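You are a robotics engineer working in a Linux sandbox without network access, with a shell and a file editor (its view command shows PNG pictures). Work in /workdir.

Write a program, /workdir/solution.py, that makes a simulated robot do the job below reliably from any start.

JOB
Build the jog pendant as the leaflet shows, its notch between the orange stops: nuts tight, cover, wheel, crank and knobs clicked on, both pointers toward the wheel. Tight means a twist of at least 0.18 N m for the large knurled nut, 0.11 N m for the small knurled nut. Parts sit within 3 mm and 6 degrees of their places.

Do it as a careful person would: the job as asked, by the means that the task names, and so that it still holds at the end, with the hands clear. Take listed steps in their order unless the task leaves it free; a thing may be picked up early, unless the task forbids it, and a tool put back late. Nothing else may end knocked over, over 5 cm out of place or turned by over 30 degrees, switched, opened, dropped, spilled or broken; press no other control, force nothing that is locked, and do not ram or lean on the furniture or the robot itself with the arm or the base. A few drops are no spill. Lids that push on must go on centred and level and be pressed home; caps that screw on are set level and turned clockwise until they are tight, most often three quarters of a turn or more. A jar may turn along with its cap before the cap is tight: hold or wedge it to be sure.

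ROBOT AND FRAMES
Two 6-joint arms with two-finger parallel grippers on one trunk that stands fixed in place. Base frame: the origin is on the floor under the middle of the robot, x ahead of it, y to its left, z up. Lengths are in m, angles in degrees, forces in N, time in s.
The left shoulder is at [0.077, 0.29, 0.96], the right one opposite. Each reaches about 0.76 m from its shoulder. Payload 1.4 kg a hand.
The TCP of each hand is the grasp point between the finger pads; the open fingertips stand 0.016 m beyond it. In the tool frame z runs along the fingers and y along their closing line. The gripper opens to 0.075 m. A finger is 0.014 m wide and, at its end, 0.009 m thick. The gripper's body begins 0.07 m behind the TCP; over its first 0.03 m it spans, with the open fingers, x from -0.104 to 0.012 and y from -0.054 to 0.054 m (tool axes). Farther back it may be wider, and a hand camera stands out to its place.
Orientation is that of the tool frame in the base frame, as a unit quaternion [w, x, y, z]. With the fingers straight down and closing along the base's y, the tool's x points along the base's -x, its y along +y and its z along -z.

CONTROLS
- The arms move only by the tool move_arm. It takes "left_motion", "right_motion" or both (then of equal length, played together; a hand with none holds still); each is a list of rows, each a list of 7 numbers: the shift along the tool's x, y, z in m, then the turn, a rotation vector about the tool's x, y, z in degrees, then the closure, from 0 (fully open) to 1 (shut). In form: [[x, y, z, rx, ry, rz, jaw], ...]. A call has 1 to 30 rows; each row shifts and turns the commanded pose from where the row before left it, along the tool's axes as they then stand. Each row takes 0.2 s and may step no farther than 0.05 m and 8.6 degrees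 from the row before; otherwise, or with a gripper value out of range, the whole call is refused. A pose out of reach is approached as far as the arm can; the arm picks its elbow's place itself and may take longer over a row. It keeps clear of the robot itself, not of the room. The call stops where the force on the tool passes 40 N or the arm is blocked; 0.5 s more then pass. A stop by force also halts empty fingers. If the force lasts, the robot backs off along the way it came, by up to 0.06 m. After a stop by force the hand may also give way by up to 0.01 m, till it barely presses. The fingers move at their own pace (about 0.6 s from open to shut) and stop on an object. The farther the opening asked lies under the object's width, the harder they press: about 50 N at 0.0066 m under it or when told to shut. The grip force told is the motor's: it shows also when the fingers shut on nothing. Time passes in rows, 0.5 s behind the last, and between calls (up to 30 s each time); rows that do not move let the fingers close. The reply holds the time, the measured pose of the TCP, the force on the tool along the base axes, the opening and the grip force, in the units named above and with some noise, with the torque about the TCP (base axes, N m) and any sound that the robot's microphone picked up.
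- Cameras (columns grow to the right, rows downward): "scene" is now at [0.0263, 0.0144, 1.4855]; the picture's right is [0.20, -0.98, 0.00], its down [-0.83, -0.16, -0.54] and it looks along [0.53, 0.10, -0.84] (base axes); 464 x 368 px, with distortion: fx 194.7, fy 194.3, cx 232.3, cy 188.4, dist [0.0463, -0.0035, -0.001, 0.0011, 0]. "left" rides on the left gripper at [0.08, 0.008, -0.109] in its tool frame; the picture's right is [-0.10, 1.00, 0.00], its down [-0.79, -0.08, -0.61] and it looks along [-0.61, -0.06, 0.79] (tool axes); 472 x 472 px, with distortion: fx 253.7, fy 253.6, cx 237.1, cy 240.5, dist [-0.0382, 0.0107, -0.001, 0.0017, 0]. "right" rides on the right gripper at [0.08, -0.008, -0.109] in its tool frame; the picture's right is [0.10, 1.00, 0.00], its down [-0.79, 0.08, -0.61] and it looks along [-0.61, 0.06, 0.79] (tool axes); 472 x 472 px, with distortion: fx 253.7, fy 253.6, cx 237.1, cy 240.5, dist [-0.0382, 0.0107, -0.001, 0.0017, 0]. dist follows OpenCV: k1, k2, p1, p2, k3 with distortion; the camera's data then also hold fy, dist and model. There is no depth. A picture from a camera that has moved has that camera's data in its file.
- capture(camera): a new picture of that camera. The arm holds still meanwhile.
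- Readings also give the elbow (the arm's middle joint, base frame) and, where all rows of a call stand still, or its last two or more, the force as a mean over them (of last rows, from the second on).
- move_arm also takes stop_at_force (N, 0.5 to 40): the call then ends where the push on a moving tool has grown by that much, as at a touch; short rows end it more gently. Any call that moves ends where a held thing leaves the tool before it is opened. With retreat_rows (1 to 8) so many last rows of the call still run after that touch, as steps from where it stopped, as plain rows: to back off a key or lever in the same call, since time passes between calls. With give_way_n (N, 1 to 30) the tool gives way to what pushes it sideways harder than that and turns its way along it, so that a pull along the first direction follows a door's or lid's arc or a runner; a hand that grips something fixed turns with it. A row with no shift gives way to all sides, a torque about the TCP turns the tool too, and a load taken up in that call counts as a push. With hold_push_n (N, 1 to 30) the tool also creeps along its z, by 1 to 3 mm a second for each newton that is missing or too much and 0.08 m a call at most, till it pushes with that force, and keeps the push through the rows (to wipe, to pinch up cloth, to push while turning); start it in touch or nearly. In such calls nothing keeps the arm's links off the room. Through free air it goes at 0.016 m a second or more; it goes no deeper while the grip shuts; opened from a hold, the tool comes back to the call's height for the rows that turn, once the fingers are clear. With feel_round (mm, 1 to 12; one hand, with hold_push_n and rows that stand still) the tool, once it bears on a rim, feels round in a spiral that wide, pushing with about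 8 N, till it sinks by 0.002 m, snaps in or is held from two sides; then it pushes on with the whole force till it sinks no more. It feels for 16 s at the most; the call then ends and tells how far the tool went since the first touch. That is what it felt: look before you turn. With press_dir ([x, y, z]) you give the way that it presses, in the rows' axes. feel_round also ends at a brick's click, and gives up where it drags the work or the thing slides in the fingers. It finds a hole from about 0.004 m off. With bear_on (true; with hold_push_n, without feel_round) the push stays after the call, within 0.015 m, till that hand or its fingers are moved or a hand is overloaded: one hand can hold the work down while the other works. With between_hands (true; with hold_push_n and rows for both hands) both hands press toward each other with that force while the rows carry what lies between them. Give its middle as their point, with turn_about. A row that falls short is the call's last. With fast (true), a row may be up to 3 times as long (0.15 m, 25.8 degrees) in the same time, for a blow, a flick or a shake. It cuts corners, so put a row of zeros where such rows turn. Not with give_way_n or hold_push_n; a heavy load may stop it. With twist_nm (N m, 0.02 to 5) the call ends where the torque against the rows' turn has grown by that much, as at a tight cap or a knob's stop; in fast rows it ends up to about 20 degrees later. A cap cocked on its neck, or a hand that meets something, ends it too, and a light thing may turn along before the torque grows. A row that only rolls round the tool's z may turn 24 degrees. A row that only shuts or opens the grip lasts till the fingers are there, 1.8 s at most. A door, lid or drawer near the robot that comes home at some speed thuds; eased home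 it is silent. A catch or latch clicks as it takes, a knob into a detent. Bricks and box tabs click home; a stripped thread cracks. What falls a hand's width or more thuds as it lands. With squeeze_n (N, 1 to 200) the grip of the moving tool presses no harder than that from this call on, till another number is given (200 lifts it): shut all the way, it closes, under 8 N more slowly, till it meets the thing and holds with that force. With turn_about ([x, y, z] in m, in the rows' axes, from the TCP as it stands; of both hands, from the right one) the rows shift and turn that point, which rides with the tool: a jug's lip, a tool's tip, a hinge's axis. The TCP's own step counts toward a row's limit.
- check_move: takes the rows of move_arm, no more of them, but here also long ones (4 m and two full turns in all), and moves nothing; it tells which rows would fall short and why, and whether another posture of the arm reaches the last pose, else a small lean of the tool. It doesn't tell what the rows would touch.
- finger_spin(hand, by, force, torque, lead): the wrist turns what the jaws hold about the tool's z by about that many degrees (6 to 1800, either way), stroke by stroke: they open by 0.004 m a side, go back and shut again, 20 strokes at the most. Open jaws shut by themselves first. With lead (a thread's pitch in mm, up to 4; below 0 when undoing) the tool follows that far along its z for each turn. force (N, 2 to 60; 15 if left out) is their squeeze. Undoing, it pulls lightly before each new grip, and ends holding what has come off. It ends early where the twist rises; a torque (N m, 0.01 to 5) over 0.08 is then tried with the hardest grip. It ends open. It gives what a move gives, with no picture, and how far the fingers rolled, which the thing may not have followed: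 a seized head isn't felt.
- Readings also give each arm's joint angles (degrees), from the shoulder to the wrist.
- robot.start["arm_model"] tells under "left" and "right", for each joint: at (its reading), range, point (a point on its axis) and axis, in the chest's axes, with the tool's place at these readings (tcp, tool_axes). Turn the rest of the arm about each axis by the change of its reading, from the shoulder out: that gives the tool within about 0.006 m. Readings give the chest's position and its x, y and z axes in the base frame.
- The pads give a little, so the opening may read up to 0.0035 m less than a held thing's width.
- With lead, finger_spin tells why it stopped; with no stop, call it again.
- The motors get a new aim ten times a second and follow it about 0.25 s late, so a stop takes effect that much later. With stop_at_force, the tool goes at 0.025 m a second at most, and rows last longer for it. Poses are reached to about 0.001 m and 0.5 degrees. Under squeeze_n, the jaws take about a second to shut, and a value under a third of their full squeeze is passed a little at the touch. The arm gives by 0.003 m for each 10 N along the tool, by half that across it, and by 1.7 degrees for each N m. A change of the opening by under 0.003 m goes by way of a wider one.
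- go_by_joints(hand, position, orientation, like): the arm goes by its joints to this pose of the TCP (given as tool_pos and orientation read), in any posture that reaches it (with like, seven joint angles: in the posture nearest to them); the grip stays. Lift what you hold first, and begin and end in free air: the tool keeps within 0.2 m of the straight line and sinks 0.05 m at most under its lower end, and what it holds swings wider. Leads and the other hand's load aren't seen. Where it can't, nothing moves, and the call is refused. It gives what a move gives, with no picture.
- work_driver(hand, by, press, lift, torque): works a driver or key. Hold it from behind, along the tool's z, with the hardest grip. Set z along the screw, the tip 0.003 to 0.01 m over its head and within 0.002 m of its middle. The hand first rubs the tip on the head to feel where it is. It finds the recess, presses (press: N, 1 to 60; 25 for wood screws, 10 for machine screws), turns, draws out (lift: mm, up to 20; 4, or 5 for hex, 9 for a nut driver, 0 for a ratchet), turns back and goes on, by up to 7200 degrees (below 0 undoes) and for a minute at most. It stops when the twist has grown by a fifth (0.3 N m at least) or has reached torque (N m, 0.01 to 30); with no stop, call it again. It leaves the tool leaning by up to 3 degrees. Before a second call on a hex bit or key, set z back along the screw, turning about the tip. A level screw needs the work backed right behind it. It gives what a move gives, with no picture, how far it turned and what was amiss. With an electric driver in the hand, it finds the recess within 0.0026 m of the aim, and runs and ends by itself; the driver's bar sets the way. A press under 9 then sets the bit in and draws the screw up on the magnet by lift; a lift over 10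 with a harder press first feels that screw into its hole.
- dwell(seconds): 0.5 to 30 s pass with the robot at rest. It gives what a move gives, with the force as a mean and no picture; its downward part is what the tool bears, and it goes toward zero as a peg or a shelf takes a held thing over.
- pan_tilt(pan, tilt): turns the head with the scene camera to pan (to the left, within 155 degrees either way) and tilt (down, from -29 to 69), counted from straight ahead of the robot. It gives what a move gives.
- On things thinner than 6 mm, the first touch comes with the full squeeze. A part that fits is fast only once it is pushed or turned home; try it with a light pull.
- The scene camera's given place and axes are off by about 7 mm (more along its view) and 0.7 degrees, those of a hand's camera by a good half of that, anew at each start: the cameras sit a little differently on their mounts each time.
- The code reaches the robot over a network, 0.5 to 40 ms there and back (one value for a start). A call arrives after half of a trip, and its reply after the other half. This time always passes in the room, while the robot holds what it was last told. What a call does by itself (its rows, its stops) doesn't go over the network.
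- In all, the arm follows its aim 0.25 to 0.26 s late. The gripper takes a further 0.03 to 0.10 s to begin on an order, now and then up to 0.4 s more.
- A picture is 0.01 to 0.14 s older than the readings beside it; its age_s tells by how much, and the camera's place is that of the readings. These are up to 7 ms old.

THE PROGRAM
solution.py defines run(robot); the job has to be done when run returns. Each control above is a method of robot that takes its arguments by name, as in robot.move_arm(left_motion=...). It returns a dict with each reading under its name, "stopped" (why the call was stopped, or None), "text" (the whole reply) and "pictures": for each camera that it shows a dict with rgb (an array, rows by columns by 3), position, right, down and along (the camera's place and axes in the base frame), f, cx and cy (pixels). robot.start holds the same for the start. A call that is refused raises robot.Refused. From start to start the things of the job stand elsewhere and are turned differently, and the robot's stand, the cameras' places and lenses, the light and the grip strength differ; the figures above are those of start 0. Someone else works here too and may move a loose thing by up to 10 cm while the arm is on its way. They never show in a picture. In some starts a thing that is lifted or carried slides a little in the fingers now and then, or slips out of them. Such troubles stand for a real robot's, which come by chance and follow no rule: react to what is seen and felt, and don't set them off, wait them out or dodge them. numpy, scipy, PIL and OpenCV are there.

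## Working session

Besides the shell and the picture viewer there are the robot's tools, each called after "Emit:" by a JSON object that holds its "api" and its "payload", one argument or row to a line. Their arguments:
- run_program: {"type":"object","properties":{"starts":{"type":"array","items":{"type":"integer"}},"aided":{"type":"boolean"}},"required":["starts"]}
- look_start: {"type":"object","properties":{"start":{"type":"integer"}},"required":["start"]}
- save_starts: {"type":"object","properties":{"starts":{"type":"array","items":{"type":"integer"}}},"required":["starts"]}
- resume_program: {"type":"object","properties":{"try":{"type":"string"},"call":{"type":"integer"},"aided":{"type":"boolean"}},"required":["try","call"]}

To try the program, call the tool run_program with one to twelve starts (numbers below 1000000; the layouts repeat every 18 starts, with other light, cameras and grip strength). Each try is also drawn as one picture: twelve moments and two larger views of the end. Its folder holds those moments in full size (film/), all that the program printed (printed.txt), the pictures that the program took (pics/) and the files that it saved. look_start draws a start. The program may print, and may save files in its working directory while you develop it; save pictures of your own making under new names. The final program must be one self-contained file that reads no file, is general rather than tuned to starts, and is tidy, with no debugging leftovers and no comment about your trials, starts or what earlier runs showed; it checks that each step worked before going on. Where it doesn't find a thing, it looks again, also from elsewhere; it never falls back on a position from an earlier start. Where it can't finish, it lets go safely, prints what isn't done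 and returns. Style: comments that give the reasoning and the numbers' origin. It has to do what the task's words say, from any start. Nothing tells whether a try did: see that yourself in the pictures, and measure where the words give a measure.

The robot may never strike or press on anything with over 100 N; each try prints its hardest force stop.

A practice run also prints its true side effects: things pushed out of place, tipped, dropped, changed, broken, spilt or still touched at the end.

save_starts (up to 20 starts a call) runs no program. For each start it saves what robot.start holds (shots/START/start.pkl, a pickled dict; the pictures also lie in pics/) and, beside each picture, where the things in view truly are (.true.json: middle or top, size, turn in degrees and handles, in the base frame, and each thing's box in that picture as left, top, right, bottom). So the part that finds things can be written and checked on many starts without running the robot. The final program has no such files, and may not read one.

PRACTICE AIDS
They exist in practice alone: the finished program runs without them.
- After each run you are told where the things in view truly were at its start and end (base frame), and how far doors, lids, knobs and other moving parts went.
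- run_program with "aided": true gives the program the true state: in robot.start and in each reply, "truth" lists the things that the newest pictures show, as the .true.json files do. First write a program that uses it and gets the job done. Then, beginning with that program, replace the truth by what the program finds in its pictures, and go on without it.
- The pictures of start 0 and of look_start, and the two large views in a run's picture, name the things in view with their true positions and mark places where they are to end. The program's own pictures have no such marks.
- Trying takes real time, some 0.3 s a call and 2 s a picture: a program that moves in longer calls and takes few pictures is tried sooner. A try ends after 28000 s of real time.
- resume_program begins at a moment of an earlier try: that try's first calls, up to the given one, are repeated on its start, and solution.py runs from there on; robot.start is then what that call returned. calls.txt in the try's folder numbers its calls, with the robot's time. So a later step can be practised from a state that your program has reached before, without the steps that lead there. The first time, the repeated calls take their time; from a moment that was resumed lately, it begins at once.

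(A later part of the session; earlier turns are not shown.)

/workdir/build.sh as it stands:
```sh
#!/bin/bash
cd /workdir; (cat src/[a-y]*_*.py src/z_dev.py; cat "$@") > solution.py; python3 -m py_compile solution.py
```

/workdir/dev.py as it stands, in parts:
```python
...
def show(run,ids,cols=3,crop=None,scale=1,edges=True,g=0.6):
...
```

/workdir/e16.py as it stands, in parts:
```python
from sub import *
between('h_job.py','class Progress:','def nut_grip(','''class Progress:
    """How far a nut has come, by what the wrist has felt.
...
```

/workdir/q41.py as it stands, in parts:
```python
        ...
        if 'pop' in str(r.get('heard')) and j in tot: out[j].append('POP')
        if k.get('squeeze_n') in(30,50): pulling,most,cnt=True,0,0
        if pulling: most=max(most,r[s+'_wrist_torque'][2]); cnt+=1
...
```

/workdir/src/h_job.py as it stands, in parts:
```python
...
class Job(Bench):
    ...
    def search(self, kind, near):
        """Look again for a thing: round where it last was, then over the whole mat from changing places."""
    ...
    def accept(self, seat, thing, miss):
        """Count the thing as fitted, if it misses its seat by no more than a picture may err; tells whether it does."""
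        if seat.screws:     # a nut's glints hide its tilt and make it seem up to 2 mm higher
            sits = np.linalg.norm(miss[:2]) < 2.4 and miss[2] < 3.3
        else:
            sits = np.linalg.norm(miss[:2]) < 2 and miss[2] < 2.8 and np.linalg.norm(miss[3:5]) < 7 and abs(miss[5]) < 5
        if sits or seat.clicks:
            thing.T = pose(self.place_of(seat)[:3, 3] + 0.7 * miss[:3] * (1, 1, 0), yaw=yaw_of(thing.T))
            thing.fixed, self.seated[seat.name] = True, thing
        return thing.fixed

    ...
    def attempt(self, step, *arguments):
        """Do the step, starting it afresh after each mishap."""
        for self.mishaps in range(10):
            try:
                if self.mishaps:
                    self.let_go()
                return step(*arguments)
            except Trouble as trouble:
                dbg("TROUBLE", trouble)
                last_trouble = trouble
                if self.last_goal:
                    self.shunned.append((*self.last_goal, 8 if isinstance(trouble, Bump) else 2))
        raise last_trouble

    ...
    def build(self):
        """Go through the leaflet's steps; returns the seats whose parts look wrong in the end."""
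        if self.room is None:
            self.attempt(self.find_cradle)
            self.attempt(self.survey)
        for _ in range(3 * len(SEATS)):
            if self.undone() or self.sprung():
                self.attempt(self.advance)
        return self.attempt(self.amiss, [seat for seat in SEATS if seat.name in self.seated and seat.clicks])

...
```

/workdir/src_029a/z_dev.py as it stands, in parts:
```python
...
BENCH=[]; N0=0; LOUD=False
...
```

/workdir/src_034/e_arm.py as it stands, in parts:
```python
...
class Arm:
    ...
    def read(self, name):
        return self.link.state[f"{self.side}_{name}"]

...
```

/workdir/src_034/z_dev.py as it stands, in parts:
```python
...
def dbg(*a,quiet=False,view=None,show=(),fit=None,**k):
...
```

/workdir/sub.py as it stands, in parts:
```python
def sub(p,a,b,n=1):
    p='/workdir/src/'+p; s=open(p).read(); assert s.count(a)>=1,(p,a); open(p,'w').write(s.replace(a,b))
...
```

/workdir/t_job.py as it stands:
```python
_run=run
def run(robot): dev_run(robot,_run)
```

```bash
cd /workdir; cat > e17.py <<'E'
from sub import *
sub('h_job.py',"sits = np.linalg.norm(miss[:2]) < 2.4 and miss[2] < 3.3","sits = np.linalg.norm(miss[:2]) < 2.4 and -1.8 <= miss[2] < 3.3")
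sub('h_job.py','''        if self.room is None:
            self.attempt(self.find_cradle)
            self.attempt(self.survey)
''','''        self.attempt(self.find_cradle)
        self.attempt(self.survey)
''')
sub('h_job.py','''                dbg("TROUBLE", trouble)
''','''                dbg("TROUBLE", trouble)
                print(f"Mishap: {trouble}.")
''')
E
python3 e17.py
cat > tidy.py <<'E'
# src -> tidy single file (argument: output path)
import ast,glob,sys,re
text=open('src/0_head.py').read()+''.join(open(f).read() for f in sorted(glob.glob('src/[a-y]*_*.py')))
lines=text.split('\n'); drop=set()
for n in ast.walk(ast.parse(text)):
    if isinstance(n,ast.Expr) and isinstance(n.value,ast.Call) and getattr(n.value.func,'id','') in('dbg','checkpoint'):
        drop|=set(range(n.lineno-1,n.end_lineno))
out='\n'.join(l for i,l in enumerate(lines) if i not in drop and not l.endswith('# dbg'))
compile(out,'x','exec'); assert not re.search(r'\b(dbg|checkpoint|BENCH|tr)\b',out)
open(sys.argv[1],'w').write(out); print(len(out.split('\n')),'lines; longest',max(map(len,out.split('\n'))))
E
cat > src/0_head.py <<'E'
"""Builds the jog pendant as the leaflet shows.

The arms' readings are off by degrees, so everything is measured with the hand cameras against the cradle, whose
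frame is used throughout: the origin on the bench under its middle, x from the orange stops toward the wheel, z up.
Things are found by their colours and placed by fitting their outlines, whose sizes were measured from close-ups.
Each part is picked, steered into its seat by pictures, and checked there by sight or by its click; a step that goes
wrong is begun anew from what the cameras then show.
"""

E
python3 tidy.py /tmp/final.py; python3 -m pyflakes /tmp/final.py 2>&1 | head; sed -i 's/in(30,50)/in(30,50)/' q41.py; ./build.sh t_job.py; python3 smoke.py
```

```text
2747 lines; longest 131
python3.13: No module named pyflakes
[141] {'large nut', 'far nut', 'near nut'} {'large': True, 'turned': np.float64(1105.9737378408433), 'snug': True, 'proofs': 3}
```

```bash
cd /workdir; sed -n 60,100p src/a_geom.py; cat src/b_shape.py; sed -n 1,150p src/c_parts.py
```

```text
def apply(T, points):
    return np.asarray(points, float) @ T[:3, :3].T + T[:3, 3]


def nudged(T, d):
    """T shifted by d[:3] and turned about its own origin by d[3:]."""
    return pose(T[:3, 3] + d[:3], rot(d[3:]) @ T[:3, :3])


def gap(A, B):
    """The nudge that takes B to A."""
    return np.r_[A[:3, 3] - B[:3, 3], rotvec(A[:3, :3] @ B[:3, :3].T)]


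def shifted(T, d):
    return pose(T[:3, 3] + d, T[:3, :3])


def wrap(angle, period=360.0):
    return (angle + period / 2) % period - period / 2


def yaw_of(T):
    return np.degrees(np.arctan2(T[1, 0], T[0, 0]))


def angle_between(a, b):
    return np.degrees(np.arctan2(np.linalg.norm(cross(a, b)), np.dot(a, b)))


def tilt_of(T):
    return angle_between(T[:3, 2], Z)


def swing(a, b):
    """The shortest rotation that takes direction a to b."""
    axis = cross(a, b)
    return rot(axis / (np.linalg.norm(axis) + 1e-12) * angle_between(a, b))


# ---------------------------------------------------------------------------
# Shapes: the edges a camera can see of a thing, and the solids that hide them.
# ---------------------------------------------------------------------------

class Shape:
    STEP = 2.0   # spacing of the points along an edge, 3 to 4 px at the fingertips

    def __init__(self):
        self.points, self.tangents = np.zeros((0, 3)), np.zeros((0, 3))
        self.rounds = []                 # cones, whose outline depends on the view
        self.planes, self.firsts = np.zeros((0, 4)), []
        self.hulls, self.corners = [], np.zeros((0, 3))
        self.paints = []
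        self.round = False               # whether it looks the same at any turn about z

    def _add(self, points, tangents):
        self.points = np.vstack([self.points, points])
        self.tangents = np.vstack([self.tangents, tangents])

    def line(self, a, b):
        a, b = vec(*a), vec(*b)
        n = max(1, int(np.linalg.norm(b - a) / self.STEP - 0.37))
        along = np.linspace(0, 1, n + 2)[1:-1, None]
        self._add(a + along * (b - a), np.tile(unit(b - a), (n, 1)))

    def loop(self, corners):
        for a, b in zip(corners, list(corners[1:]) + [corners[0]]):
            self.line(a, b)

    def rect(self, x0, x1, y0, y1, z):
        self.loop([(x0, y0, z), (x1, y0, z), (x1, y1, z), (x0, y1, z)])

    @staticmethod
    def _around(axis, n):
        u = unit(cross(axis, Y))
        angles = np.linspace(0, 2 * np.pi, n, endpoint=False)[:, None]
        return np.cos(angles) * u + np.sin(angles) * cross(axis, u)

    def circle(self, centre, radius, axis=Z):
        out = self._around(axis, max(12, int(2 * np.pi * radius / self.STEP)))
        self._add(centre + radius * out, cross(axis, out))

    def solid(self, corners):
        """A convex body that hides what lies behind it."""
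        corners = np.asarray(corners, float)
        planes = ConvexHull(corners).equations
        planes = planes[np.unique(planes.round(5), axis=0, return_index=True)[1]]
        self.firsts.append(len(self.planes))
        self.planes = np.vstack([self.planes, planes])
        self.hulls.append(corners)
        self.corners = np.vstack([self.corners, corners])
        self.low, self.high = self.corners.min(axis=0), self.corners.max(axis=0)

    def prism(self, near, far):
        self.solid(list(near) + list(far))
        self.loop(near)
        self.loop(far)
        for a, b in zip(near, far):
            self.line(a, b)

    def box(self, x0, x1, y0, y1, z0, z1, edges=True):
        low, high = ([(x0, y0, z), (x1, y0, z), (x1, y1, z), (x0, y1, z)] for z in (z0, z1))
        if edges:
            self.prism(low, high)
        else:
            self.solid(low + high)

    def cone(self, start, length, r0, r1=None, axis=Z, rims=(True, True)):
        start, r1 = vec(*start), r0 if r1 is None else r1
        ends = ((start, r0), (start + length * axis, r1))
        self.solid(np.vstack([c + r * self._around(axis, 16) for c, r in ends]))
        self.rounds.append((start, length, r0, r1, axis))
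        for (centre, radius), wanted in zip(ends, rims):
            if wanted:
                self.circle(centre, radius, axis)

    def tube(self, start, length, inner, outer):
        start = vec(*start)
        self.rounds.append((start, length, outer, outer, Z))
        for z, radius in itertools.product((0, length), (inner, outer)):
            self.circle(start + Z * z, radius)
        for angle in range(0, 360, 60):     # a little is left out, so that no edge hides itself
            self.solid([start + rot(Z * (angle + a)) @ (r, 0, z) for z in (0, length)
                        for a, r in [(-1, 1.17 * inner), (61, 1.17 * inner)] + [(a, outer) for a in (-1, 20, 40, 61)]])

    def paint(self, colour, xs, ys, zs):
        """A group of spots on the surface (all combinations) that should show this colour."""
        self.paints.append((colour, grid(xs, ys, zs)))

    def paint_round(self, colour, *circles, centre=(0, 0), count=12):
        """A group of spots on level circles, each given as (radius, height)."""
        self.paints.append((colour, np.vstack([vec(*centre, z) + r * self._around(Z, count) for r, z in circles])))

    def moved(self, T):
        """The same shape in the pose T."""
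        s = Shape()
        s._add(apply(T, self.points), self.tangents @ T[:3, :3].T)
        s.rounds = [(apply(T, start), *sizes, T[:3, :3] @ axis) for start, *sizes, axis in self.rounds]
        s.paints = [(colour, apply(T, spots)) for colour, spots in self.paints]
        for corners in self.hulls:
            s.solid(apply(T, corners))
        return s

    def edges_from(self, eye):
        """Edge points and their directions, with the cones' outlines as seen from eye."""
        points, tangents = [self.points], [self.tangents]
        for start, length, r0, r1, axis in self.rounds:
            height = (eye - start) @ axis
            out = eye - start - height * axis
            cos = (r0 + (r1 - r0) * height / length) / (np.linalg.norm(out) + 1e-9)
            if abs(cos) < 0.95:
                n = max(2, int(length / self.STEP * 1.4))
                along = np.linspace(0, 1, n + 2)[1:-1, None]
                out = unit(out)
                beside = np.sqrt(1 - cos ** 2) * cross(axis, out)
                for e in (cos * out + beside, cos * out - beside):
                    a, b = start + r0 * e, start + length * axis + r1 * e
                    points.append(a + along * (b - a))
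                    tangents.append(np.tile(unit(b - a), (n, 1)))
        return np.vstack(points), np.vstack(tangents)

    def hides(self, points, eye, grow=-0.08):
        """Which points are hidden from eye (all in this shape's frame) by its solids."""
        if not self.firsts or not len(points):
            return np.zeros(len(points), bool)
        if (np.minimum(points.min(axis=0), eye) > self.high + 1).any() or \
                (np.maximum(points.max(axis=0), eye) < self.low - 1).any():
            return np.zeros(len(points), bool)
        at_point = points @ self.planes[:, :3].T + self.planes[:, 3] - grow
        slope = self.planes[:, :3] @ eye + self.planes[:, 3] - grow - at_point
        crossing = -at_point / np.where(np.abs(slope) < 1e-9, 1e-9, slope)
        enter = np.maximum.reduceat(np.where(slope <= -1e-9, crossing, 0), self.firsts, axis=1)
        leave = np.minimum.reduceat(np.where(slope > -1e-9, crossing, 1), self.firsts, axis=1)
        return (np.maximum(enter, 0) < np.minimum(leave, 1)).any(axis=1)

    def distance(self, points):
        """Roughly how far the points (in this shape's frame) lie outside its solids; negative inside."""
        heights = points @ self.planes[:, :3].T + self.planes[:, 3]
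        return np.maximum.reduceat(heights, self.firsts, axis=1).min(axis=1)

# ---------------------------------------------------------------------------
# The things on the bench. Each has its origin under its middle and x toward the pendant's wheel end.
# The sizes were measured from close-up pictures, to about 0.2 mm; edges are drawn where their bevels
# make them appear.
# ---------------------------------------------------------------------------

SWITCH_XS, ENCODER_X = (-44.0, -10.0), 46.0     # the three axes, from the shell's middle
BOARD_X, BOARD_TOP = 6.1, 1.6
POINTER = np.array([(-1.3, 2.25, 15.8), (8.2, 0, 15.8), (-1.3, -2.25, 15.8)])      # on top of a knob


def cradle_shape():
    def section(inner):
        return [(inner, 13.8), (inner + 7.85, 13.8), (inner + 7.85, 23), (inner + 1.7, 23), (inner, 19.8)]
    s = Shape()
    s.box(-94.8, 94.8, -49.95, 49.95, 3, 13.8)
    for sx, sy in itertools.product((-1, 1), repeat=2):
        s.prism(*[[(sx * x, sy * y, z) for x, z in section(78.7)] for y in (14.1, 28)])
        s.prism(*[[(sx * x, sy * y, z) for y, z in section(29.65)] for x in (50, 74)])
    s.paint("orange", (-69, -62, -55), (-34, 34), [22])
    s.paint("orange", [-83], (-23, -19, 19, 23), [22])
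    s.paint("metal", range(-88, 89, 22), (-44, -10, 10, 44), [14])
    return s


def shell_shape():
    s = Shape()
    s.box(-78, 78, -29.05, 29.05, 0.45, 3, edges=False)
    s.rect(-78, 78, -29.05, 29.05, 0.45)
    s.box(75.4, 78, -29.05, 29.05, 0.45, 17.55, edges=False)
    s.box(-78, -75.4, -29.05, 29.05, 0.45, 7.55, edges=False)
    for side in (-1, 1):
        s.box(-78, 78, side * 26.35, side * 29.05, 0.45, 17.55, edges=False)
        s.box(-78, -75.4, side * 6.6, side * 29.05, 0.45, 17.55, edges=False)
        for x in (-78, 78):
            s.line((x, side * 29.05, 0.45), (x, side * 29.05, 17.55))
    for x, y in ((78, 29.05), (75.4, 26.35)):
        half = [(x, y, 17.55), (-x, y, 17.55), (-x, 6.6, 17.55), (-x, 6.6, 7.55)]
        s.loop(half + [(a, -b, c) for a, b, c in half[::-1]])
    for x in (-54, -30, 3, 66):
        for edge in (x - 2.75, x + 2.75):
            s.line((edge, -26.35, 7), (edge, 26.35, 7))
    for x, y in ((3, 19), (-30, -19)):
        s.cone((x, y, 7), 4.4, 2.17, rims=(True, False))
        s.cone((x, y, 11.4), 3, 2.17, 1, rims=(False, True))
    s.paint("black", range(-66, 67, 22), (-12, 0, 12), [7])
    s.paint("black", range(-75, 76, 15), (-26, 26), [15])
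    return s


def board_shape():
    s, top = Shape(), BOARD_TOP
    rim, wall = top + 4.7, top + 3.3        # the seats' rims slope inward
    s.box(-66.25, 66.25, -24.7, 24.7, 0, top, edges=False)
    s.rect(-66.25, 66.25, -24.7, 24.7, top - 0.2)
    s.box(2.45, 13.35, -12.1, 12.1, top, 16.9)
    for x in vec(*SWITCH_XS) - BOARD_X:
        for half, z in ((12.8, rim), (12.8, top), (10.4, wall), (10.4, top)):
            s.rect(x - half, x + half, -half, half, z)
        for side in (-1, 1):
            s.box(x - 12.7, x + 12.7, side * 10.55, side * 12.7, top, wall, edges=False)
            s.box(x + side * 10.55, x + side * 12.7, -12.7, 12.7, top, wall, edges=False)
    x = ENCODER_X - BOARD_X
    for radius, z in ((21.3, rim), (21.3, top), (18.7, wall), (18.7, top)):
        s.circle(vec(x, 0, z), radius)
    for angle in range(0, 360, 45):
        s.solid([rot(Z * a) @ (r, 0, z) + x * X
                 for a in (angle, angle + 45) for r in (20.2, 21.7) for z in (top, wall)])
    for x, y in itertools.product(-59.3 + 7.52 * vec(0, 1, 2, 5, 6), (-18.6, 18.6)):      # solder pads
        s.rect(x - 1, x + 1, y - 2.2, y + 2.2, top + 0.2)
    s.paint("green", (-62, -41, -28, -8, 8, 18, 61), (-21.5, 21.5), [top])
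    s.paint("green", (32, 40, 48), (-8, 8), [top])
    s.paint("pale", (5.5, 10.5), (-8, 0, 8), [17])
    return s


def add_spindle(s, bottom, radius, shoulder):
    """A threaded bushing with a chamfered shoulder, and the 6 mm shaft that stands 10 mm out of it."""
    s.cone((0, 0, bottom), shoulder - 1.5 - bottom, radius, rims=(True, False))
    s.cone((0, 0, shoulder - 1.5), 1.5, radius, radius - 0.9, rims=(False, True))
    s.cone((0, 0, shoulder), 9.3, 3, rims=(False, False))
    s.cone((0, 0, shoulder + 9.3), 0.8, 3, 1.7, rims=(False, True))


def switch_shape():
    s = Shape()
    s.box(-9.8, 9.8, -9.8, 9.8, 0.4, 17.6)
    add_spindle(s, 17.6, 4.9, 29.7)
    s.paint("navy", (-7.5, 7.5), (-7.5, 7.5), [17.6])
    s.paint_round("navy", (9.8, 5), (9.8, 12), count=4)
    return s


def encoder_shape():
    s = Shape()
    s.cone((0, 0, 0.6), 17.2, 17.8)
    add_spindle(s, 17.8, 7, 36.1)
    s.paint_round("mirror", (11, 17.8), (15, 17.8))
    return s


def gland_shape():
    s = Shape()
    s.box(-5.9, 5.9, -9.4, 9.4, 0.3, 12.8)
    s.box(5.9, 10.5, -5.8, 5.8, 2, 11.9)
    s.box(10.5, 13.7, -9.4, 9.4, 0.3, 12.3)
    s.cone((-5.9, 0, 6.6), 16.2, 5.7, 4.15, axis=-X)
    s.paint("slate", (-3.5, 3.5, 11.5), (-6.5, 0, 6.5), [12.8])
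    s.paint("slate", (-10, -14, -18), [0], [11.8])
    return s


def cover_shape():
    s = Shape()
    s.box(-78, 78, -29.05, 29.05, 0.3, 12.7)
    for x, radius in zip((*SWITCH_XS, ENCODER_X), (5.3, 5.3, 7.3)):
        s.circle(vec(x, 0, 12.7), radius)
    s.paint("black", (-72, -58, -27, 8, 26, 58, 72), (-23, -10, 10, 23), [12.7])
    return s


def washer_shape(radius, hole, bottom, height, colour):
    s = Shape()
    s.tube((0, 0, bottom), height - bottom, hole, radius)
    s.paint_round(colour, *[(hole + share * (radius - hole), height) for share in (0.35, 0.65)])
    return s


def wheel_shape():
    s = Shape()
    s.cone((0, 0, 0.3), 11.55, 22.95, rims=(True, False))
    s.cone((0, 0, 11.85), 1.85, 22.95, 21.65)
    for radius in (4.8, 2.6):
        s.circle(vec(0, -15, 13.7), radius)
    s.paint("black", (-16, -9, 9, 16), (-8, 0, 8), [13.7])
    s.paint_round("brass", (3.7, 13.7), centre=(0, -15), count=8)
    return s


def knob_body():
    s = Shape()
    s.cone((0, 0, 0.2), 14.1, 9.65)
    s.cone((0, 0, 14.3), 1.5, 9.65, 8.05, rims=(False, True))
    s.circle(vec(0, 0, 0.2), 3.1)
    return s


def knob_shape():
    s = knob_body()
```

```bash
cd /workdir; cat src/d_view.py
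```

```text
# ---------------------------------------------------------------------------
# Pictures, and fitting shapes to their edges.
# ---------------------------------------------------------------------------

# Ranges of log brightness, greenness and warmth against the mat's, which takes out light and colour cast.
COLOURS = {
    "mat": ((-0.7, 0.4), (-0.035, 0.05), (-0.08, 0.08)),
    "black": ((-9, -0.65), (-0.2, -0.05), (-0.2, 0.15)),
    "slate": ((-0.95, -0.25), (-0.16, -0.07), (-0.06, 0.03)),
    "grey": ((-0.7, 0.0), (-0.16, -0.07), (-0.06, 0.03)),
    "metal": ((-0.75, 9), (-0.18, -0.07), (-0.1, 0.16)),
    "mirror": ((-2.2, 9), (-0.18, -0.07), (-0.1, 0.18)),
    "mirrored mat": ((-2.2, 9), (-0.18, -0.045), (-0.1, 0.18)),
    "pale": ((0.05, 9), (-0.18, -0.05), (-0.4, 0.2)),
    "green": ((-9, -0.2), (0.12, 9), (-0.6, 0.1)),
    "navy": ((-9, -0.35), (-0.2, 0.05), (-9, -0.35)),
    "blue": ((-0.45, 0.4), (-0.2, 0.1), (-9, -0.45)),
    "shaded blue": ((-1.4, 0.4), (-0.2, 0.1), (-9, -0.26)),
    "shade": ((-9, -0.1), (-0.18, 0.02), (-0.1, 0.2)),
    "hole": ((-9, -0.7), (-0.18, 0.05), (-0.1, 0.2)),
    "brass": ((-1.2, 9), (-0.06, 0.2), (0.25, 1.1)),
    "orange": ((-1.2, 0.4), (-0.35, 0.05), (0.9, 9)),
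    "red": ((-9, 0.2), (-9, -0.22), (0.3, 9)),
}
COLOUR_SOFTNESS = (0.2, 0.03, 0.08)


def distinctness(slope, level):
    """Relative contrast, saturating, so that faint edges on black count and glints do not dominate."""
    contrast = np.maximum(slope - 1.2, 0) / (level + 25)     # 1.2 grey levels a pixel is grain
    return contrast / (contrast + 0.08)


def sample(image, uv):
    return cv2.remap(image, np.float32(uv), None, cv2.INTER_LINEAR, borderMode=cv2.BORDER_REPLICATE)


class View:
    """A hand camera's picture, with the best known pose of the camera and of the gripper before it."""

    def __init__(self, picture, cam, gripper):
        self.f = vec(picture["f"], picture.get("fy", picture["f"]))
        self.centre = vec(picture["cx"], picture["cy"])
        self.dist = vec(*picture.get("dist", [0] * 5))
        self.image = cv2.GaussianBlur(picture["rgb"].astype(np.float32), (0, 0), 0.6)
        self.size = vec(*self.image.shape[1::-1])
        self.cam = cam
        self.gripper = gripper      # (shape, pose in the camera's frame), the two fingers first
        self.colours = {}
        self.anchored = False       # whether cam comes from the cradle in this very picture

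    def slack(self, point):
        """Pixels by which it may disagree with another there: the arm's readings are only good to 2 mm."""
        return np.clip(np.linalg.norm(point[:2]) / 50 - 1.5, 0.3, 2.5) if self.anchored else 2.5

    @property
    def eye(self):
        return self.cam[:3, 3]

    def pixels(self, points):
        p = (points - self.eye) @ self.cam[:3, :3]
        depth = np.maximum(p[..., 2], 1.0)
        x, y = p[..., 0] / depth, p[..., 1] / depth
        r2 = np.minimum(x * x + y * y, 4.0)
        k1, k2, p1, p2, k3 = self.dist
        gain = 1 + r2 * (k1 + r2 * (k2 + r2 * k3))
        return self.centre + self.f * np.stack([x * gain + 2 * p1 * x * y + p2 * (r2 + 2 * x * x),
                                                y * gain + 2 * p2 * x * y + p1 * (r2 + 2 * y * y)], -1)

    def rays(self, uv):
        flat = cv2.undistortPoints(np.float64((uv - self.centre) / self.f)[:, None], np.eye(3), self.dist)[:, 0]
        return np.c_[flat, np.ones(len(flat))] @ self.cam[:3, :3].T

    def clear(self):
        """1 where the gripper leaves the view free."""
        clear = np.ones(self.image.shape[:2], np.uint8)
        for shape, T in self.gripper:
            for corners in shape.hulls:
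                outline = cv2.convexHull(self.pixels(apply(self.cam @ T, corners)).astype(np.int32))
                cv2.fillConvexPoly(clear, outline, 0)
        return cv2.erode(clear, np.ones((7, 7)))

    def tone(self):
        """Each pixel's log brightness, greenness and warmth, less the mat's."""
        r, g, b = np.moveaxis(np.log(self.image + 4), -1, 0)
        tone = np.stack([np.log(self.image.mean(axis=-1) + 1), g - (r + b) / 2, r - b], -1)
        # The fingers are a known grey, which tells roughly how the mat must look; then the mat tells it itself.
        backs = [apply(self.cam @ T, [(5.8, side * (0.5 - z / 6), z) for z in range(-45, -10, 3)])
                 for side, (_, T) in zip((-1, 1), self.gripper)]
        mat = np.median(sample(tone, self.pixels(np.array(backs))).reshape(-1, 3), axis=0) + (1.1, 0.08, -0.04)
        pixels = tone[::3, ::3][self.clear[::3, ::3] > 0]
        for window in ((0.7, 0.045, 0.09), (0.5, 0.03, 0.04)):
            near = (np.abs(pixels - mat) < window).all(axis=1)
            if near.sum() > 300:
                mat = np.median(pixels[near], axis=0)
        return np.float16(tone - mat)

    def colour(self, name):
        """How well each pixel fits the named colour (0 to 255)."""
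        if name not in self.colours:
            low, high = np.float32(COLOURS[name]).T
            if self.eye[2] < 185:       # this close, the hand shades what lies between the fingers
                low[0] -= 0.8
            outside = np.maximum(np.maximum(low - self.tone, self.tone - high), 0) / np.float32(COLOUR_SOFTNESS)
            self.colours[name] = np.uint8(255 * np.clip(1 - outside, 0, 1).prod(axis=-1))
        return self.colours[name]

    def edge_maps(self):
        """For each of eight directions, how distinct an edge runs within about a pixel (0 to 255)."""
        gx, gy = (cv2.Sobel(self.image, cv2.CV_32F, *d) / 8 for d in ((1, 0), (0, 1)))
        xx, xy, yy = (gx * gx).sum(2), (gx * gy).sum(2), (gy * gy).sum(2)
        strength = distinctness(np.sqrt(xx + yy), self.image.mean(axis=2))
        maps = []
        for angle in np.arange(8) * np.pi / 8:
            c, s = float(np.cos(angle)), float(np.sin(angle))
            aligned = (c * c * xx + 2 * c * s * xy + s * s * yy) / (xx + yy + 1e-6)
            maps.append(cv2.blur(strength * np.square(np.square(aligned)), (3, 3)))
        return np.uint8(255 * np.array(maps))

    def sees(self, points, bodies=(), own=(), gripper=True):
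        """Which points are in the picture and hidden by neither gripper, bodies nor their own shapes."""
        uv = self.pixels(points)
        seen = ((uv > 3) & (uv < self.size - 4)).all(axis=1)
        if not seen.any():
            return seen
        # The gripper is grown a little, since an edge next to its outline is blurred into that.
        screens = [(s, T, -0.08) for s, T in own] + [(s, T, -0.25) for s, T in bodies]
        if gripper and not sample(self.clear, uv[None, seen]).all():
            screens += [(s, self.cam @ T, 0.8) for s, T in self.gripper]
        for shape, T, grow in screens:
            seen[seen] = ~shape.hides((points[seen] - T[:3, 3]) @ T[:3, :3], (self.eye - T[:3, 3]) @ T[:3, :3], grow)
        return seen

    def edges(self, own, bodies=(), gripper=True):
        """The visible edge points of the (shape, pose) pairs in own, their pixels and normals."""
        points, tangents = [], []
        for shape, T in own:
            p, t = shape.edges_from((self.eye - T[:3, 3]) @ T[:3, :3])
            points.append(apply(T, p))
            tangents.append(t @ T[:3, :3].T)
        points, tangents = np.vstack(points), np.vstack(tangents)
        side_on = np.abs((tangents * unit(points - self.eye)).sum(axis=1)) < 0.98
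        keep = side_on & self.sees(points, bodies, own, gripper)
        points, tangents = points[keep], tangents[keep]
        uv = self.pixels(points)
        along = unit(self.pixels(points + 0.1 * tangents) - uv + 1e-12)
        return points, uv, along[:, ::-1] * (-1, 1)

    def steps(self, uv, normals, reach):
        """Where the picture has a step along each normal, and how distinct it is (0 to 1)."""
        offsets = np.arange(-reach - 1, reach + 1.01, 0.5)
        across = uv[:, None] + offsets[None, :, None] * normals[:, None]
        left, middle, right = (sample(self.image, across + k * (normals[:, ::-1] * (1, -1))[:, None])
                               for k in (-1.2, 0, 1.2))
        profile = (left + middle + right) / 3
        slope = np.linalg.norm(profile[:, 2:] - profile[:, :-2], axis=2)
        a, b, c = slope[:, :-2], slope[:, 1:-1], slope[:, 2:]
        peak = (b >= a) & (b > c)
        at = offsets[2:-2] + 0.25 * peak * (a - c) / np.minimum(a - 2 * b + c, -1e-6)
        askew = np.linalg.norm(right - left, axis=2)[:, 2:-2] / 2.4 / (b + 1e-6)     # the step runs another way
        return at, peak * distinctness(b, profile[:, 2:-2].mean(axis=2)) / (1 + (askew / 0.5) ** 4)


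def spread(*sd, axes=None):
    """The information matrix of a pose with these standard deviations along and about the axes."""
    R = np.kron(np.eye(2), np.eye(3) if axes is None else axes[:3, :3])
    return R @ np.diag(1 / np.square(sd)) @ R.T


class Fit:
    """A fitted pose T, the share of its edges that were found, and the pictures' information on it."""

    def __init__(self, T, support=0.0, count=0, information=np.zeros((6, 6))):
        self.T, self.support, self.count, self.information = T, support, count, information
        self.quality = 0.0      # the support, less what the colours and other things say against it
        self.slip = 0.0         # how far the pictures had to be shifted to agree

    @property
    def plausible(self):
        """Good enough for a thing that is expected there; seen at a glancing angle, its colours may not show."""
        return self.quality > 0.26 or self.support > 0.45


def fit_edges(views, members, T, prior, bodies=(), reach=4.0, mean=None, gripper=True):
    """Move the rigid group of (shape, pose in the group) from T until its edges lie on the pictures'.

    Each edge point is drawn to the steps near it, within a range that shrinks from reach to a pixel.
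    The prior (an information matrix) ties the pose to mean, which is T unless given. The pose is that
    in the first view; the others may shift by their slack.
    """
    mean, slips = T if mean is None else mean, np.zeros((len(views), 2))
    if len(members) == 1 and members[0][0].round:
        prior = prior + 1e4 * np.outer(*[np.r_[0, 0, 0, T[:3, 2]]] * 2)
    slacks = np.array([max(view.slack(T[:3, 3]), views[0].slack(T[:3, 3])) for view in views])
    for search in [reach / 2 ** k for k in range(4) if reach / 2 ** k > 3] + [3.0]:
        tracks = []
        for k, view in enumerate(views):
            points, uv, normals = view.edges([(s, T @ M) for s, M in members], bodies, gripper)
            if len(points) >= 6:
                pull = np.column_stack([((view.pixels(points + 0.01 * e) - uv) * normals).sum(1) / 0.01
                                        for e in (X, Y, Z)])
                tracks.append((k, apply(inv(T), points), uv + slips[k], normals, pull,
                               *view.steps(uv + slips[k], normals, search)))
        if not tracks:
            return Fit(T)
        for sigma in np.geomspace(search / 2, max(0.7, search / 4), 5):
            H, g, found, slip_steps = np.zeros((6, 6)), np.zeros(6), [], []
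            for k, local, uv, normals, pull, at, strength in tracks:
                points = apply(T, local)
                off = at - ((views[k].pixels(points) + slips[k] - uv) * normals).sum(1)[:, None]
                share = strength * np.exp(-0.5 * (off / sigma) ** 2)
                total = share.sum(1)
                found.append(total / (total + 0.25))
                # Neighbouring points err together, so each counts for 2 px rather than its own 0.4.
                J = np.c_[pull, np.radians(cross(points - T[:3, 3], pull)), normals]
                A, b = (J.T * found[-1]) @ J, J.T @ (found[-1] * (share * off).sum(1) / (total + 1e-9))
                stiffness = 1 / slacks[k] ** 2 if k else 1e6
                give = np.linalg.inv(A[6:, 6:] + stiffness * np.eye(2))
                slip_steps.append((k, give @ (b[6:] - stiffness * slips[k]), give @ A[6:, :6]))
                H += A[:6, :6] - A[:6, 6:] @ slip_steps[-1][2]
                g += b[:6] - A[:6, 6:] @ slip_steps[-1][1]
            step = np.linalg.solve(H + prior, g - prior @ gap(T, mean))
            T = nudged(T, step)
            for k, own, coupled in slip_steps:
                slips[k] += own - coupled @ step
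    found = np.concatenate(found)
    fit = Fit(T, found.sum() / (len(found) + 4), len(found), H)
    fit.slip = np.square(slips / np.maximum(slacks, 2)[:, None]).sum()
    return fit
```

```bash
cd /workdir; cat src/df_find.py
```

```text
# ---------------------------------------------------------------------------
# Finding things by colour and outline.
# ---------------------------------------------------------------------------

def slide(layers, which, uv, shifts):
    """The mean (0 to 1) of layers[which] at the pixels uv, for each of the pixel shifts."""
    at = np.round(uv[:, None] + shifts).astype(int)
    return layers[which[:, None], at[..., 1].clip(0, layers.shape[1] - 1),
                  at[..., 0].clip(0, layers.shape[2] - 1)].mean(axis=0) / 255


def colour_scores(view, own, bodies=(), shifts=np.zeros((1, 2))):
    """How well the paints of the (shape, pose) pairs agree with the picture: each group has to."""
    groups = [(colour, apply(T, spots)) for shape, T in own for colour, spots in shape.paints]
    if not groups:
        return np.ones(len(shifts))
    spots, logs = np.vstack([spots for _, spots in groups]), []
    uv, seen = view.pixels(spots), view.sees(spots, bodies, own)
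    group = np.repeat(np.arange(len(groups)), [len(spots) for _, spots in groups])
    for k in np.unique(group[seen]):
        mine = uv[seen & (group == k)]
        logs.append(np.log(0.1 + 0.9 * slide(view.colour(groups[k][0])[None], np.zeros(len(mine), int), mine, shifts)))
    return np.exp(np.mean(logs, axis=0)) if logs else np.full(len(shifts), 0.6)


def best_matches(views, members, poses, reach, bodies=(), gripper=True, axes=np.eye(3)):
    """The poses, each slid along the first two axes by up to reach mm to where it matches best; best first."""
    pixel = np.linalg.norm(poses[0][:3, 3] - views[0].eye) / views[0].f[0]
    count = int(np.clip(reach / pixel / 1.3, 2, 20))
    moves = np.mgrid[-count:count + 1, -count:count + 1].reshape(2, -1).T * reach / count @ axes[:3, :2].T
    matches = []
    for T in poses:
        own, total = [(s, T @ M) for s, M in members], np.zeros(len(moves))
        for view in views:
            points, uv, normals = view.edges(own, bodies, gripper)
            if len(uv) >= 10:
                every, middle = len(uv) // 130 + 1, points.mean(axis=0)
                directions = np.round(np.arctan2(normals[:, 1], normals[:, 0]) / (np.pi / 8)).astype(int) % 8
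                shifts = view.pixels(middle + moves) - view.pixels(middle)
                scores = slide(view.edge_maps, directions[::every], uv[::every], shifts)
                scores = scores * np.sqrt(colour_scores(view, own, bodies, shifts)) * len(uv) / (len(uv) + 4)
                if view is not views[0]:
                    scores = cv2.dilate(scores.reshape(2 * count + 1, -1), np.ones((3, 3))).ravel()
                total += scores
        matches.append((total.max(), shifted(T, moves[total.argmax()])))
    return [T for _, T in sorted(matches, key=lambda m: -m[0])]


def sunk(points, bodies, mat=True):
    """How deep the points lie in the bodies or in the mat; negative if clear of them."""
    return -min([points[:, 2].min() if mat else 99] + [shape.distance(apply(inv(T), points)).min() for shape, T in bodies])


def locate(views, shape, poses, prior, reach, bodies=(), tries=3, mean=None, search=4.0, riders=(), skin=None):
    """The best fit of a shape, and the riders fixed to it, near one of the poses; with its quality (0 to about 0.7)."""
    best, members = Fit(poses[0]), [(shape, pose()), *riders]
    for T in best_matches(views, members, poses, reach, bodies)[:tries]:
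        fit = fit_edges(views, members, T, prior, bodies, search, mean)
        if fit.count:
            own = [(s, fit.T @ M) for s, M in members]
            colours = np.mean([colour_scores(view, own, bodies)[0] for view in views])
            fit.quality = fit.support * np.sqrt(colours) - 0.01 * fit.slip
            if skin is not None:
                fit.quality -= 0.03 * max(0.0, sunk(apply(fit.T, skin), bodies) - 2.5)
        if fit.quality > best.quality:
            best = fit
    return best


def find_cradle(view):
    """The cradle's fit, found by its four orange stops, whose spread in the picture tells the distance."""
    orange, best = (view.colour("orange") * view.clear > 180).astype(np.uint8), Fit(pose())
    count, clusters = cv2.connectedComponents(cv2.dilate(orange, np.ones((35, 35))))
    for k in range(1, count):
        uv = np.argwhere((clusters == k) & (orange > 0))[:, ::-1]
        if len(uv) < 60:
            continue
        rays = view.rays(uv)
        rays /= np.maximum(-rays[:, 2:], 0.1)
        spreads, axes = np.linalg.eigh(np.cov(rays[:, :2].T))
        yaw = np.degrees(np.arctan2(axes[1, 0], axes[0, 0]))
        # The stops' middle lies 71 mm from the cradle's and 20 mm up; they spread by 30 mm across.
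        poses = [pose(view.eye + rays.mean(axis=0) * 30 * scale / np.sqrt(spreads[1]), yaw=yaw + flip + turn)
                 @ pose((71, 0, -20))
                 for flip in (0, 180) for turn in (-6, -3, 0, 3, 6) for scale in (0.9, 0.95, 1, 1.05, 1.1)]
        fit = locate([view], CRADLE.shape, poses, spread(20, 20, 20, 5, 5, 5), 12, tries=5, search=10)
        if fit.quality > best.quality and tilt_of(fit.T) < 15:      # seen from afar, a flat thing also fits tipped over
            best = fit
    return best


class Plan:
    """The colours of several views, laid out as seen from above on level planes."""

    CELL = 2.5

    def __init__(self, views, low, high):
        self.views, self.layers = views, {}
        self.grid = np.stack(np.meshgrid(*[np.arange(a, b, self.CELL) for a, b in zip(low, high)], indexing="ij"), -1)
        self.region = np.ones(self.grid.shape[:2], bool)      # where proposals are made

    def mat_region(self):
        """The cells of the mat, with the things on it filled in: a rectangle, less what hides its far side."""
        def disc(radius):
            return cv2.getStructuringElement(cv2.MORPH_ELLIPSE, (2 * int(radius / self.CELL) + 1,) * 2)
        mat = cv2.morphologyEx(np.uint8(self.layer("mat", 0) > 0.6), cv2.MORPH_OPEN, disc(5))
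        patches = cv2.connectedComponents(mat, connectivity=4)[1]
        mat = np.uint8(patches == 1 + np.bincount(patches.ravel(), minlength=2)[1:].argmax())
        mat = cv2.morphologyEx(np.pad(mat, 30), cv2.MORPH_CLOSE, disc(60))[30:-30, 30:-30] > 0
        rows, columns = mat.sum(axis=1), mat.sum(axis=0)
        mat &= (rows > 0.3 * rows.max())[:, None] & (columns > 0.3 * columns.max())
        return np.maximum.accumulate(mat[::-1])[::-1] & np.maximum.accumulate(mat.any(axis=1))[:, None]

    def layer(self, colour, z):
        z = 3 * round(z / 3)
        if (colour, z) not in self.layers:
            points = np.dstack([self.grid, np.full(self.grid.shape[:2], z)])
            totals, weights = {name: 2e-4 for name in (["mat"] if colour == "mat" else COLOURS)}, 1e-3
            for view in self.views:
                uv, ray = np.float32(view.pixels(points)), points - view.eye
                weight = cv2.remap(view.clear, uv, None, cv2.INTER_NEAREST) * (ray @ view.cam[:3, 2] > 20)
                # Near views from straight above count most: less is hidden in them.
                weight = np.float32(weight * (ray[..., 2] / np.square(ray).sum(axis=2) * 300) ** 4)
                weights = weights + weight
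                for name in totals:
                    totals[name] = totals[name] + weight / 255 * cv2.remap(view.colour(name), uv, None, cv2.INTER_LINEAR)
            self.layers.update({(name, z): total / weights for name, total in totals.items()})
        return self.layers[colour, z]

    def mean_over(self, colour, spots):
        """For each cell, the mean match of the colour at the spots, counted from that cell."""
        total = np.zeros(self.grid.shape[:2], np.float32)
        for x, y, z in spots:
            move = np.float32([[1, 0, -round(y / self.CELL)], [0, 1, -round(x / self.CELL)]])
            total += cv2.warpAffine(self.layer(colour, z), move, total.shape[::-1], flags=cv2.INTER_NEAREST)
        return total / len(spots)

    def proposals(self, kind, stance, count):
        """Up to count poses where the colours suggest such a thing in that stance."""
        best, which, poses = np.zeros(self.grid.shape[:2]), np.zeros(self.grid.shape[:2], int), []
        for yaw in np.arange(0, max(kind.turn, 1) if tilt_of(stance) < 1 else 360, 7.5 if kind.radius > 50 else 22.5):
            T = pose(yaw=yaw) @ stance
            groups = [self.mean_over(colour, apply(T, spots)) for colour, spots in kind.shape.paints[:1 if kind.roll else None]]
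            colour, spots = kind.shape.paints[0]
            halo = halo_of(apply(T, kind.shape.corners), apply(T, spots)[:, 2].mean())
            score = np.prod(np.array(groups) + 0.05, axis=0) ** (1 / len(groups))
            score *= 1 - 0.8 * self.mean_over(colour, halo)
            which[score > best] = len(poses)
            best = np.maximum(best, score)
            poses.append(T)
        found, best = [], best * self.region
        top = best.max()
        while len(found) < count and best.max() > max(0.25, 0.5 * top):
            cell = np.unravel_index(best.argmax(), best.shape)
            found.append(shifted(poses[which[cell]], np.r_[self.grid[cell], 0]))
            best[np.linalg.norm(self.grid - self.grid[cell], axis=2) < min(kind.radius, 25) + 3] = 0
        return found


def halo_of(corners, z, count=20):
    """Points at height z that run 5 mm outside the outline of the corners as seen from above."""
    outline = corners[ConvexHull(corners[:, :2]).vertices, :2]
    outline = np.vstack([outline, outline[:1]])
    run = np.r_[0, np.cumsum(np.linalg.norm(np.diff(outline, axis=0), axis=1))]
    at = (np.arange(count) + 0.5) / count * run[-1]
    here, ahead = (np.column_stack([np.interp(at + d, run, c) for c in outline.T]) for d in (0, 0.1))
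    return np.c_[here + 5 * unit(ahead - here)[:, ::-1] * (1, -1), np.full(count, z)]


class Thing:
    """A thing on the bench: its pose, and how well the pictures showed it."""

    def __init__(self, kind, T, quality=0.0):
        self.kind, self.T, self.quality = kind, T, quality
        self.fixed = False      # part of the assembly

    @property
    def body(self):
        return self.kind.shape, self.T

    @property
    def middle(self):
        return apply(self.T, self.kind.middle)

    @property
    def corners(self):
        return apply(self.T, self.kind.shape.corners)

    def clashes(self, other):
        """Whether the two would have to be inside each other."""
        for a, b in ((self, other), (other, self)):
            points = np.vstack([a.middle] + [apply(a.T, spots) for _, spots in a.kind.shape.paints])
            planes = b.kind.envelope
            depth = -(apply(inv(b.T), points) @ planes[:, :3].T + planes[:, 3]).max(axis=1)
            if depth[0] > 0.5 or (depth > -1).mean() > 0.4:
                return True
        return False


FLAT = spread(5, 5, 1.2, 0.4, 0.4, 6)       # a thing that stands on the mat
PROPPED = spread(5, 5, 5, 8, 8, 6)          # a thing that lies on another


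def on_mat(kind, T):
    return shifted(T, -Z * apply(T, kind.shape.corners)[:, 2].min())


def levelled(kind, T):
    """The nearest pose in which the thing lies on the mat without a prop."""
    up = min(kind.stances, key=lambda stance: abs(tilt_of(stance) - tilt_of(T)))[2, :3]
    return on_mat(kind, pose(T[:3, 3], swing(T[:3, :3] @ up, Z) @ T[:3, :3]))


def lies_flat(kind, T):
    off = gap(levelled(kind, T), T)
    return abs(off[2]) < 3.5 and np.linalg.norm(off[3:]) < 3


def turned(kind, T, axis_angle):
    """T turned about the thing's middle."""
    middle = apply(T, kind.middle)
    return pose(middle, rot(axis_angle)) @ shifted(T, -middle)


def leaning(kind, T, most):
    """The pose leant every way by up to the most, in steps that move the thing's rim by 6 to 10 mm."""
    steps = np.clip(600 / np.ptp(kind.shape.corners, axis=0)[1::-1] * 2, 7, 12)
    leans = grid(*[np.arange(-min(4, most // step), min(4, most // step) + 1) * step for step in steps], [0])
    return [turned(kind, T, rot(Z * yaw_of(T)) @ lean) for lean in leans if 0 < np.linalg.norm(lean) <= most]


def examine(views, kind, guess, bodies=(), reach=12.0, thorough=False):
    """The Thing of this kind that the views show near the guess: on the mat, or else propped up.

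    A thorough look tries more poses, and takes the bodies for all that the thing could be propped on.
    """
    def best_of(poses, prior, tries=3, search=4):
        skin = kind.skin if kind.may_lean or thorough else None
        fit = locate(views, kind.shape, poses, prior, reach, bodies, tries, search=search, skin=skin)
        if 0.15 < fit.quality < 0.45 and any(view.slack(guess[:3, 3]) > 1 for view in views[1:]):       # they may disagree
            alone = locate(views[:1], kind.shape, poses if prior is FLAT else [fit.T], prior, reach, bodies, skin=skin)
            alone.quality -= 0.07
            fit = max(fit, alone, key=lambda fit: fit.quality)
        if prior is PROPPED:
            skin = apply(fit.T, kind.skin)
            afloat = (tilt_of(fit.T) > 5 or skin[:, 2].min() > 3) and sunk(skin, bodies, mat=False) < -4
            # A large thing may hide its prop, and the ring often does.
            fit.quality -= 0.015 + thorough * afloat * (0 if kind is RING else 0.04 if kind.radius > 25 else 0.15)
        return fit

    def turns_of(T):
        if kind.turn == 0 and tilt_of(T) < 45:
            return [T]
        yaws = np.arange(0, kind.turn if tilt_of(T) < 45 else 360, 180 if kind.radius > 50 else 15)
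        return [turned(kind, T, Z * (yaw + d)) for yaw in yaws for d in ((-4, 0, 4) if kind.radius > 50 else (0,))]

    def best():
        return max([flat] + propped, key=lambda fit: fit.quality)

    flat, propped = best_of(turns_of(levelled(kind, guess)), FLAT), []
    if not lies_flat(kind, guess):
        propped.append(best_of([guess] if kind.may_lean or thorough else turns_of(guess), PROPPED))
    if best().quality > 0.15 and (kind.may_lean or thorough and best().quality < 0.5) and tilt_of(flat.T) < 45:
        base = best().T if best().quality > 0.3 else guess
        level = pose(base[:3, 3], yaw=yaw_of(base))
        leant = [T for flip in range(0, 181 if kind.radius > 50 and thorough else 1, 180)
                 for T in leaning(kind, level @ pose(yaw=flip), 50 if thorough else 36)]
        propped.append(best_of([shifted(on_mat(kind, level), Z * z) for z in (8, 13, 17)], PROPPED))
        propped.append(best_of([on_mat(kind, T) for T in leant] + leant * int(level[2, 3] > 10), PROPPED, 5, search=6))
    # What seems to lie a little inside its support is nearer to the camera than it looks.
    fit = best()
    nearer = unit(views[0].eye - fit.T[:3, 3]) * np.clip(sunk(apply(fit.T, kind.skin), bodies), 0, 3) * (fit is not flat)
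    return Thing(kind, shifted(fit.T, nearer), fit.quality)


def mat_round(views, thing, bodies):
    """The share of the thing's outline beside which the mat shows."""
    halo, shows = halo_of(thing.corners, 0), []
    for view in views:
        seen = view.sees(halo, bodies, [thing.body])
        shows += list(sample(view.colour("mat"), view.pixels(halo)[None])[0, seen] / 255)
    return (np.sum(shows) + 1) / (len(shows) + 2)


def best_views(views, kind, T, bodies, count, least=0.45):
    """The views that show most of the thing, and at least that share of it: near ones, from different sides."""
    spots = apply(T, np.vstack([spots for _, spots in kind.shape.paints] + [kind.shape.points[::7]]))
    rays = np.array([view.eye - T[:3, 3] for view in views])
    shares, distances = np.array([view.sees(spots, bodies).mean() for view in views]), np.linalg.norm(rays, axis=1)
    worth = shares ** 3 / distances * (shares >= least) * (distances < 400)
    worth[worth < worth.max() / 3], chosen = 0, []
    while len(chosen) < count and worth.any():
        chosen.append(worth.argmax())
        worth *= np.minimum(1, np.linalg.norm(unit(rays) - unit(rays[chosen[-1]]), axis=1) / 0.4)
    return [views[k] for k in chosen]


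def identify(plan, wanted, known, floors=(0,)):
    """The things of the wanted kinds (a kind is listed once for each) that the plan's views show at these heights."""
    found, wanted, candidates, bodies = [], list(wanted), [], [thing.body for thing in known]

    def judge(kind, T, thorough=False):
        views = best_views(plan.views, kind, T, bodies, 2)
        thing = examine(views, kind, T, bodies, thorough=thorough) if views else Thing(kind, T)
        # A real thing has some mat round it, unlike its drawing on the leaflet or a patch of a larger thing.
        thing.quality *= min(1.0, 0.6 + mat_round(views, thing, bodies) + 0.4 * thorough * (thing.middle[2] > 25))
        thing.quality -= 0.07 * bool(kind.roll)     # the toppled kinds have fewer colours to tell them by
        return thing

    # At first all parts stand upright; what is sought later may have fallen.
    for kind in [kind for part in dict.fromkeys(wanted) for kind in [part] + part.falls * (len(known) > 1)]:
        guesses = [T for floor, stance in itertools.product(floors, kind.stances)
                   for T in plan.proposals(kind, shifted(stance, Z * floor), wanted.count(kind.part) + 3)]
        judged = [judge(kind, T) for T in guesses if len(floors) > 1 or not any(map(Thing(kind, T).clashes, known))]
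        judged.sort(key=lambda thing: -thing.quality)
        if len(floors) > 1 and kind.grips:      # it is a stray, which may lie anyhow
            judged = [judge(kind, thing.T, True) for thing in judged[:3] if thing.quality > 0.15]
        candidates += judged
    for thing in sorted(candidates, key=lambda thing: -thing.quality):
        dbg("  candidate", thing.kind.name, thing.quality, thing.middle, quiet=True)
        if thing.quality > 0.36 and thing.kind.part in wanted and not any(map(thing.clashes, known + found)):
            wanted.remove(thing.kind.part)
            found.append(thing)
    return found


def pointer_turn(view, T):
    """The turn that lays a blurred white triangle best on the knob's pointer, whose edges are too short to fit."""
    rim = view.pixels(apply(T, [rot(Z * angle) @ (7.2, 0, 15.8) for angle in range(0, 360, 15)]))
    top = cv2.fillConvexPoly(np.zeros(view.image.shape[:2], np.uint8), np.int32(rim.round()), 1) > 0
    uv, (red, _, blue) = np.argwhere(top)[:, ::-1], view.image[top].T
    whiteness = red / (blue + 1)

    def misfit(move):
        corners = view.pixels(apply(T @ pose((*move[:2], 0), yaw=move[2]), POINTER))
        inward = unit(np.roll(corners, -1, axis=0) - corners)[:, ::-1] * (-1, 1)
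        inside = ndtr(((uv[:, None] - corners) * inward).sum(axis=2) / 1.1)      # the lens blurs by 1.1 px
        triangle = np.maximum(inside[:, 0] + inside[:, 1] - 1, 0) * inside[:, 2]
        terms = np.c_[triangle, np.ones(len(uv)), uv - uv.mean(axis=0)]
        weights = np.linalg.lstsq(terms, whiteness, rcond=None)[0]
        return terms @ (np.maximum(weights[0], 0), *weights[1:]) - whiteness

    start = min((vec(0, 0, yaw) for yaw in range(-180, 180, 15)), key=lambda move: misfit(move).var())
    fit = least_squares(misfit, start, x_scale=(1, 1, 10), max_nfev=20)
    return fit.x[2] if fit.fun.var() < 0.35 * whiteness.var() else None


def eyelet_turn(view, T):
    """The turn that lays the wheel's eyelet best on the brass in the picture."""
    turns, (_, spots) = np.arange(-25, 25.1, 0.5), WHEEL.shape.paints[-1]
    uv = view.pixels(np.array([apply(T @ pose(yaw=turn), spots) for turn in turns]))
    brass = np.float32(view.tone[..., 2])
    warmth = sample(brass, uv).mean(axis=1)
    weights = np.maximum(0, warmth - (0.7 * warmth.max() + 0.3 * warmth.min()))
    return weights @ turns / weights.sum() if warmth.max() > 0.25 else None


def trued(views, thing, bodies):
    """The pose of a wheel or knob turned to agree with its mark, which the fit of its whole outline hardly heeds."""
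    if thing.kind not in (WHEEL, KNOB):
        return thing.T
    mark, turn_of = (POINTER, pointer_turn) if thing.kind is KNOB else (WHEEL.shape.paints[-1][1], eyelet_turn)
    turns = []
    for view in views:
        fit = fit_edges([view], [(thing.kind.shape, pose())], thing.T, spread(2, 2, 2, 0.5, 0.5, 0.5), bodies)
        steep = angle_between(view.eye - thing.middle, thing.T[:3, 2]) < 52
        if fit.support > 0.35 and steep and view.sees(apply(fit.T, mark), bodies).all():
            turns.append(turn_of(view, fit.T))
    turns = [turn for turn in turns if turn is not None]
    dbg("trued", thing.kind.name, vec(*turns), quiet=True)
    return thing.T @ pose(yaw=np.mean(turns) if turns else 0)
```

```bash
cd /workdir
./build.sh t_job.py; df -h /workdir | tail -1
```

```text
/dev/vda        252G  5.3G   76G   7% /
```

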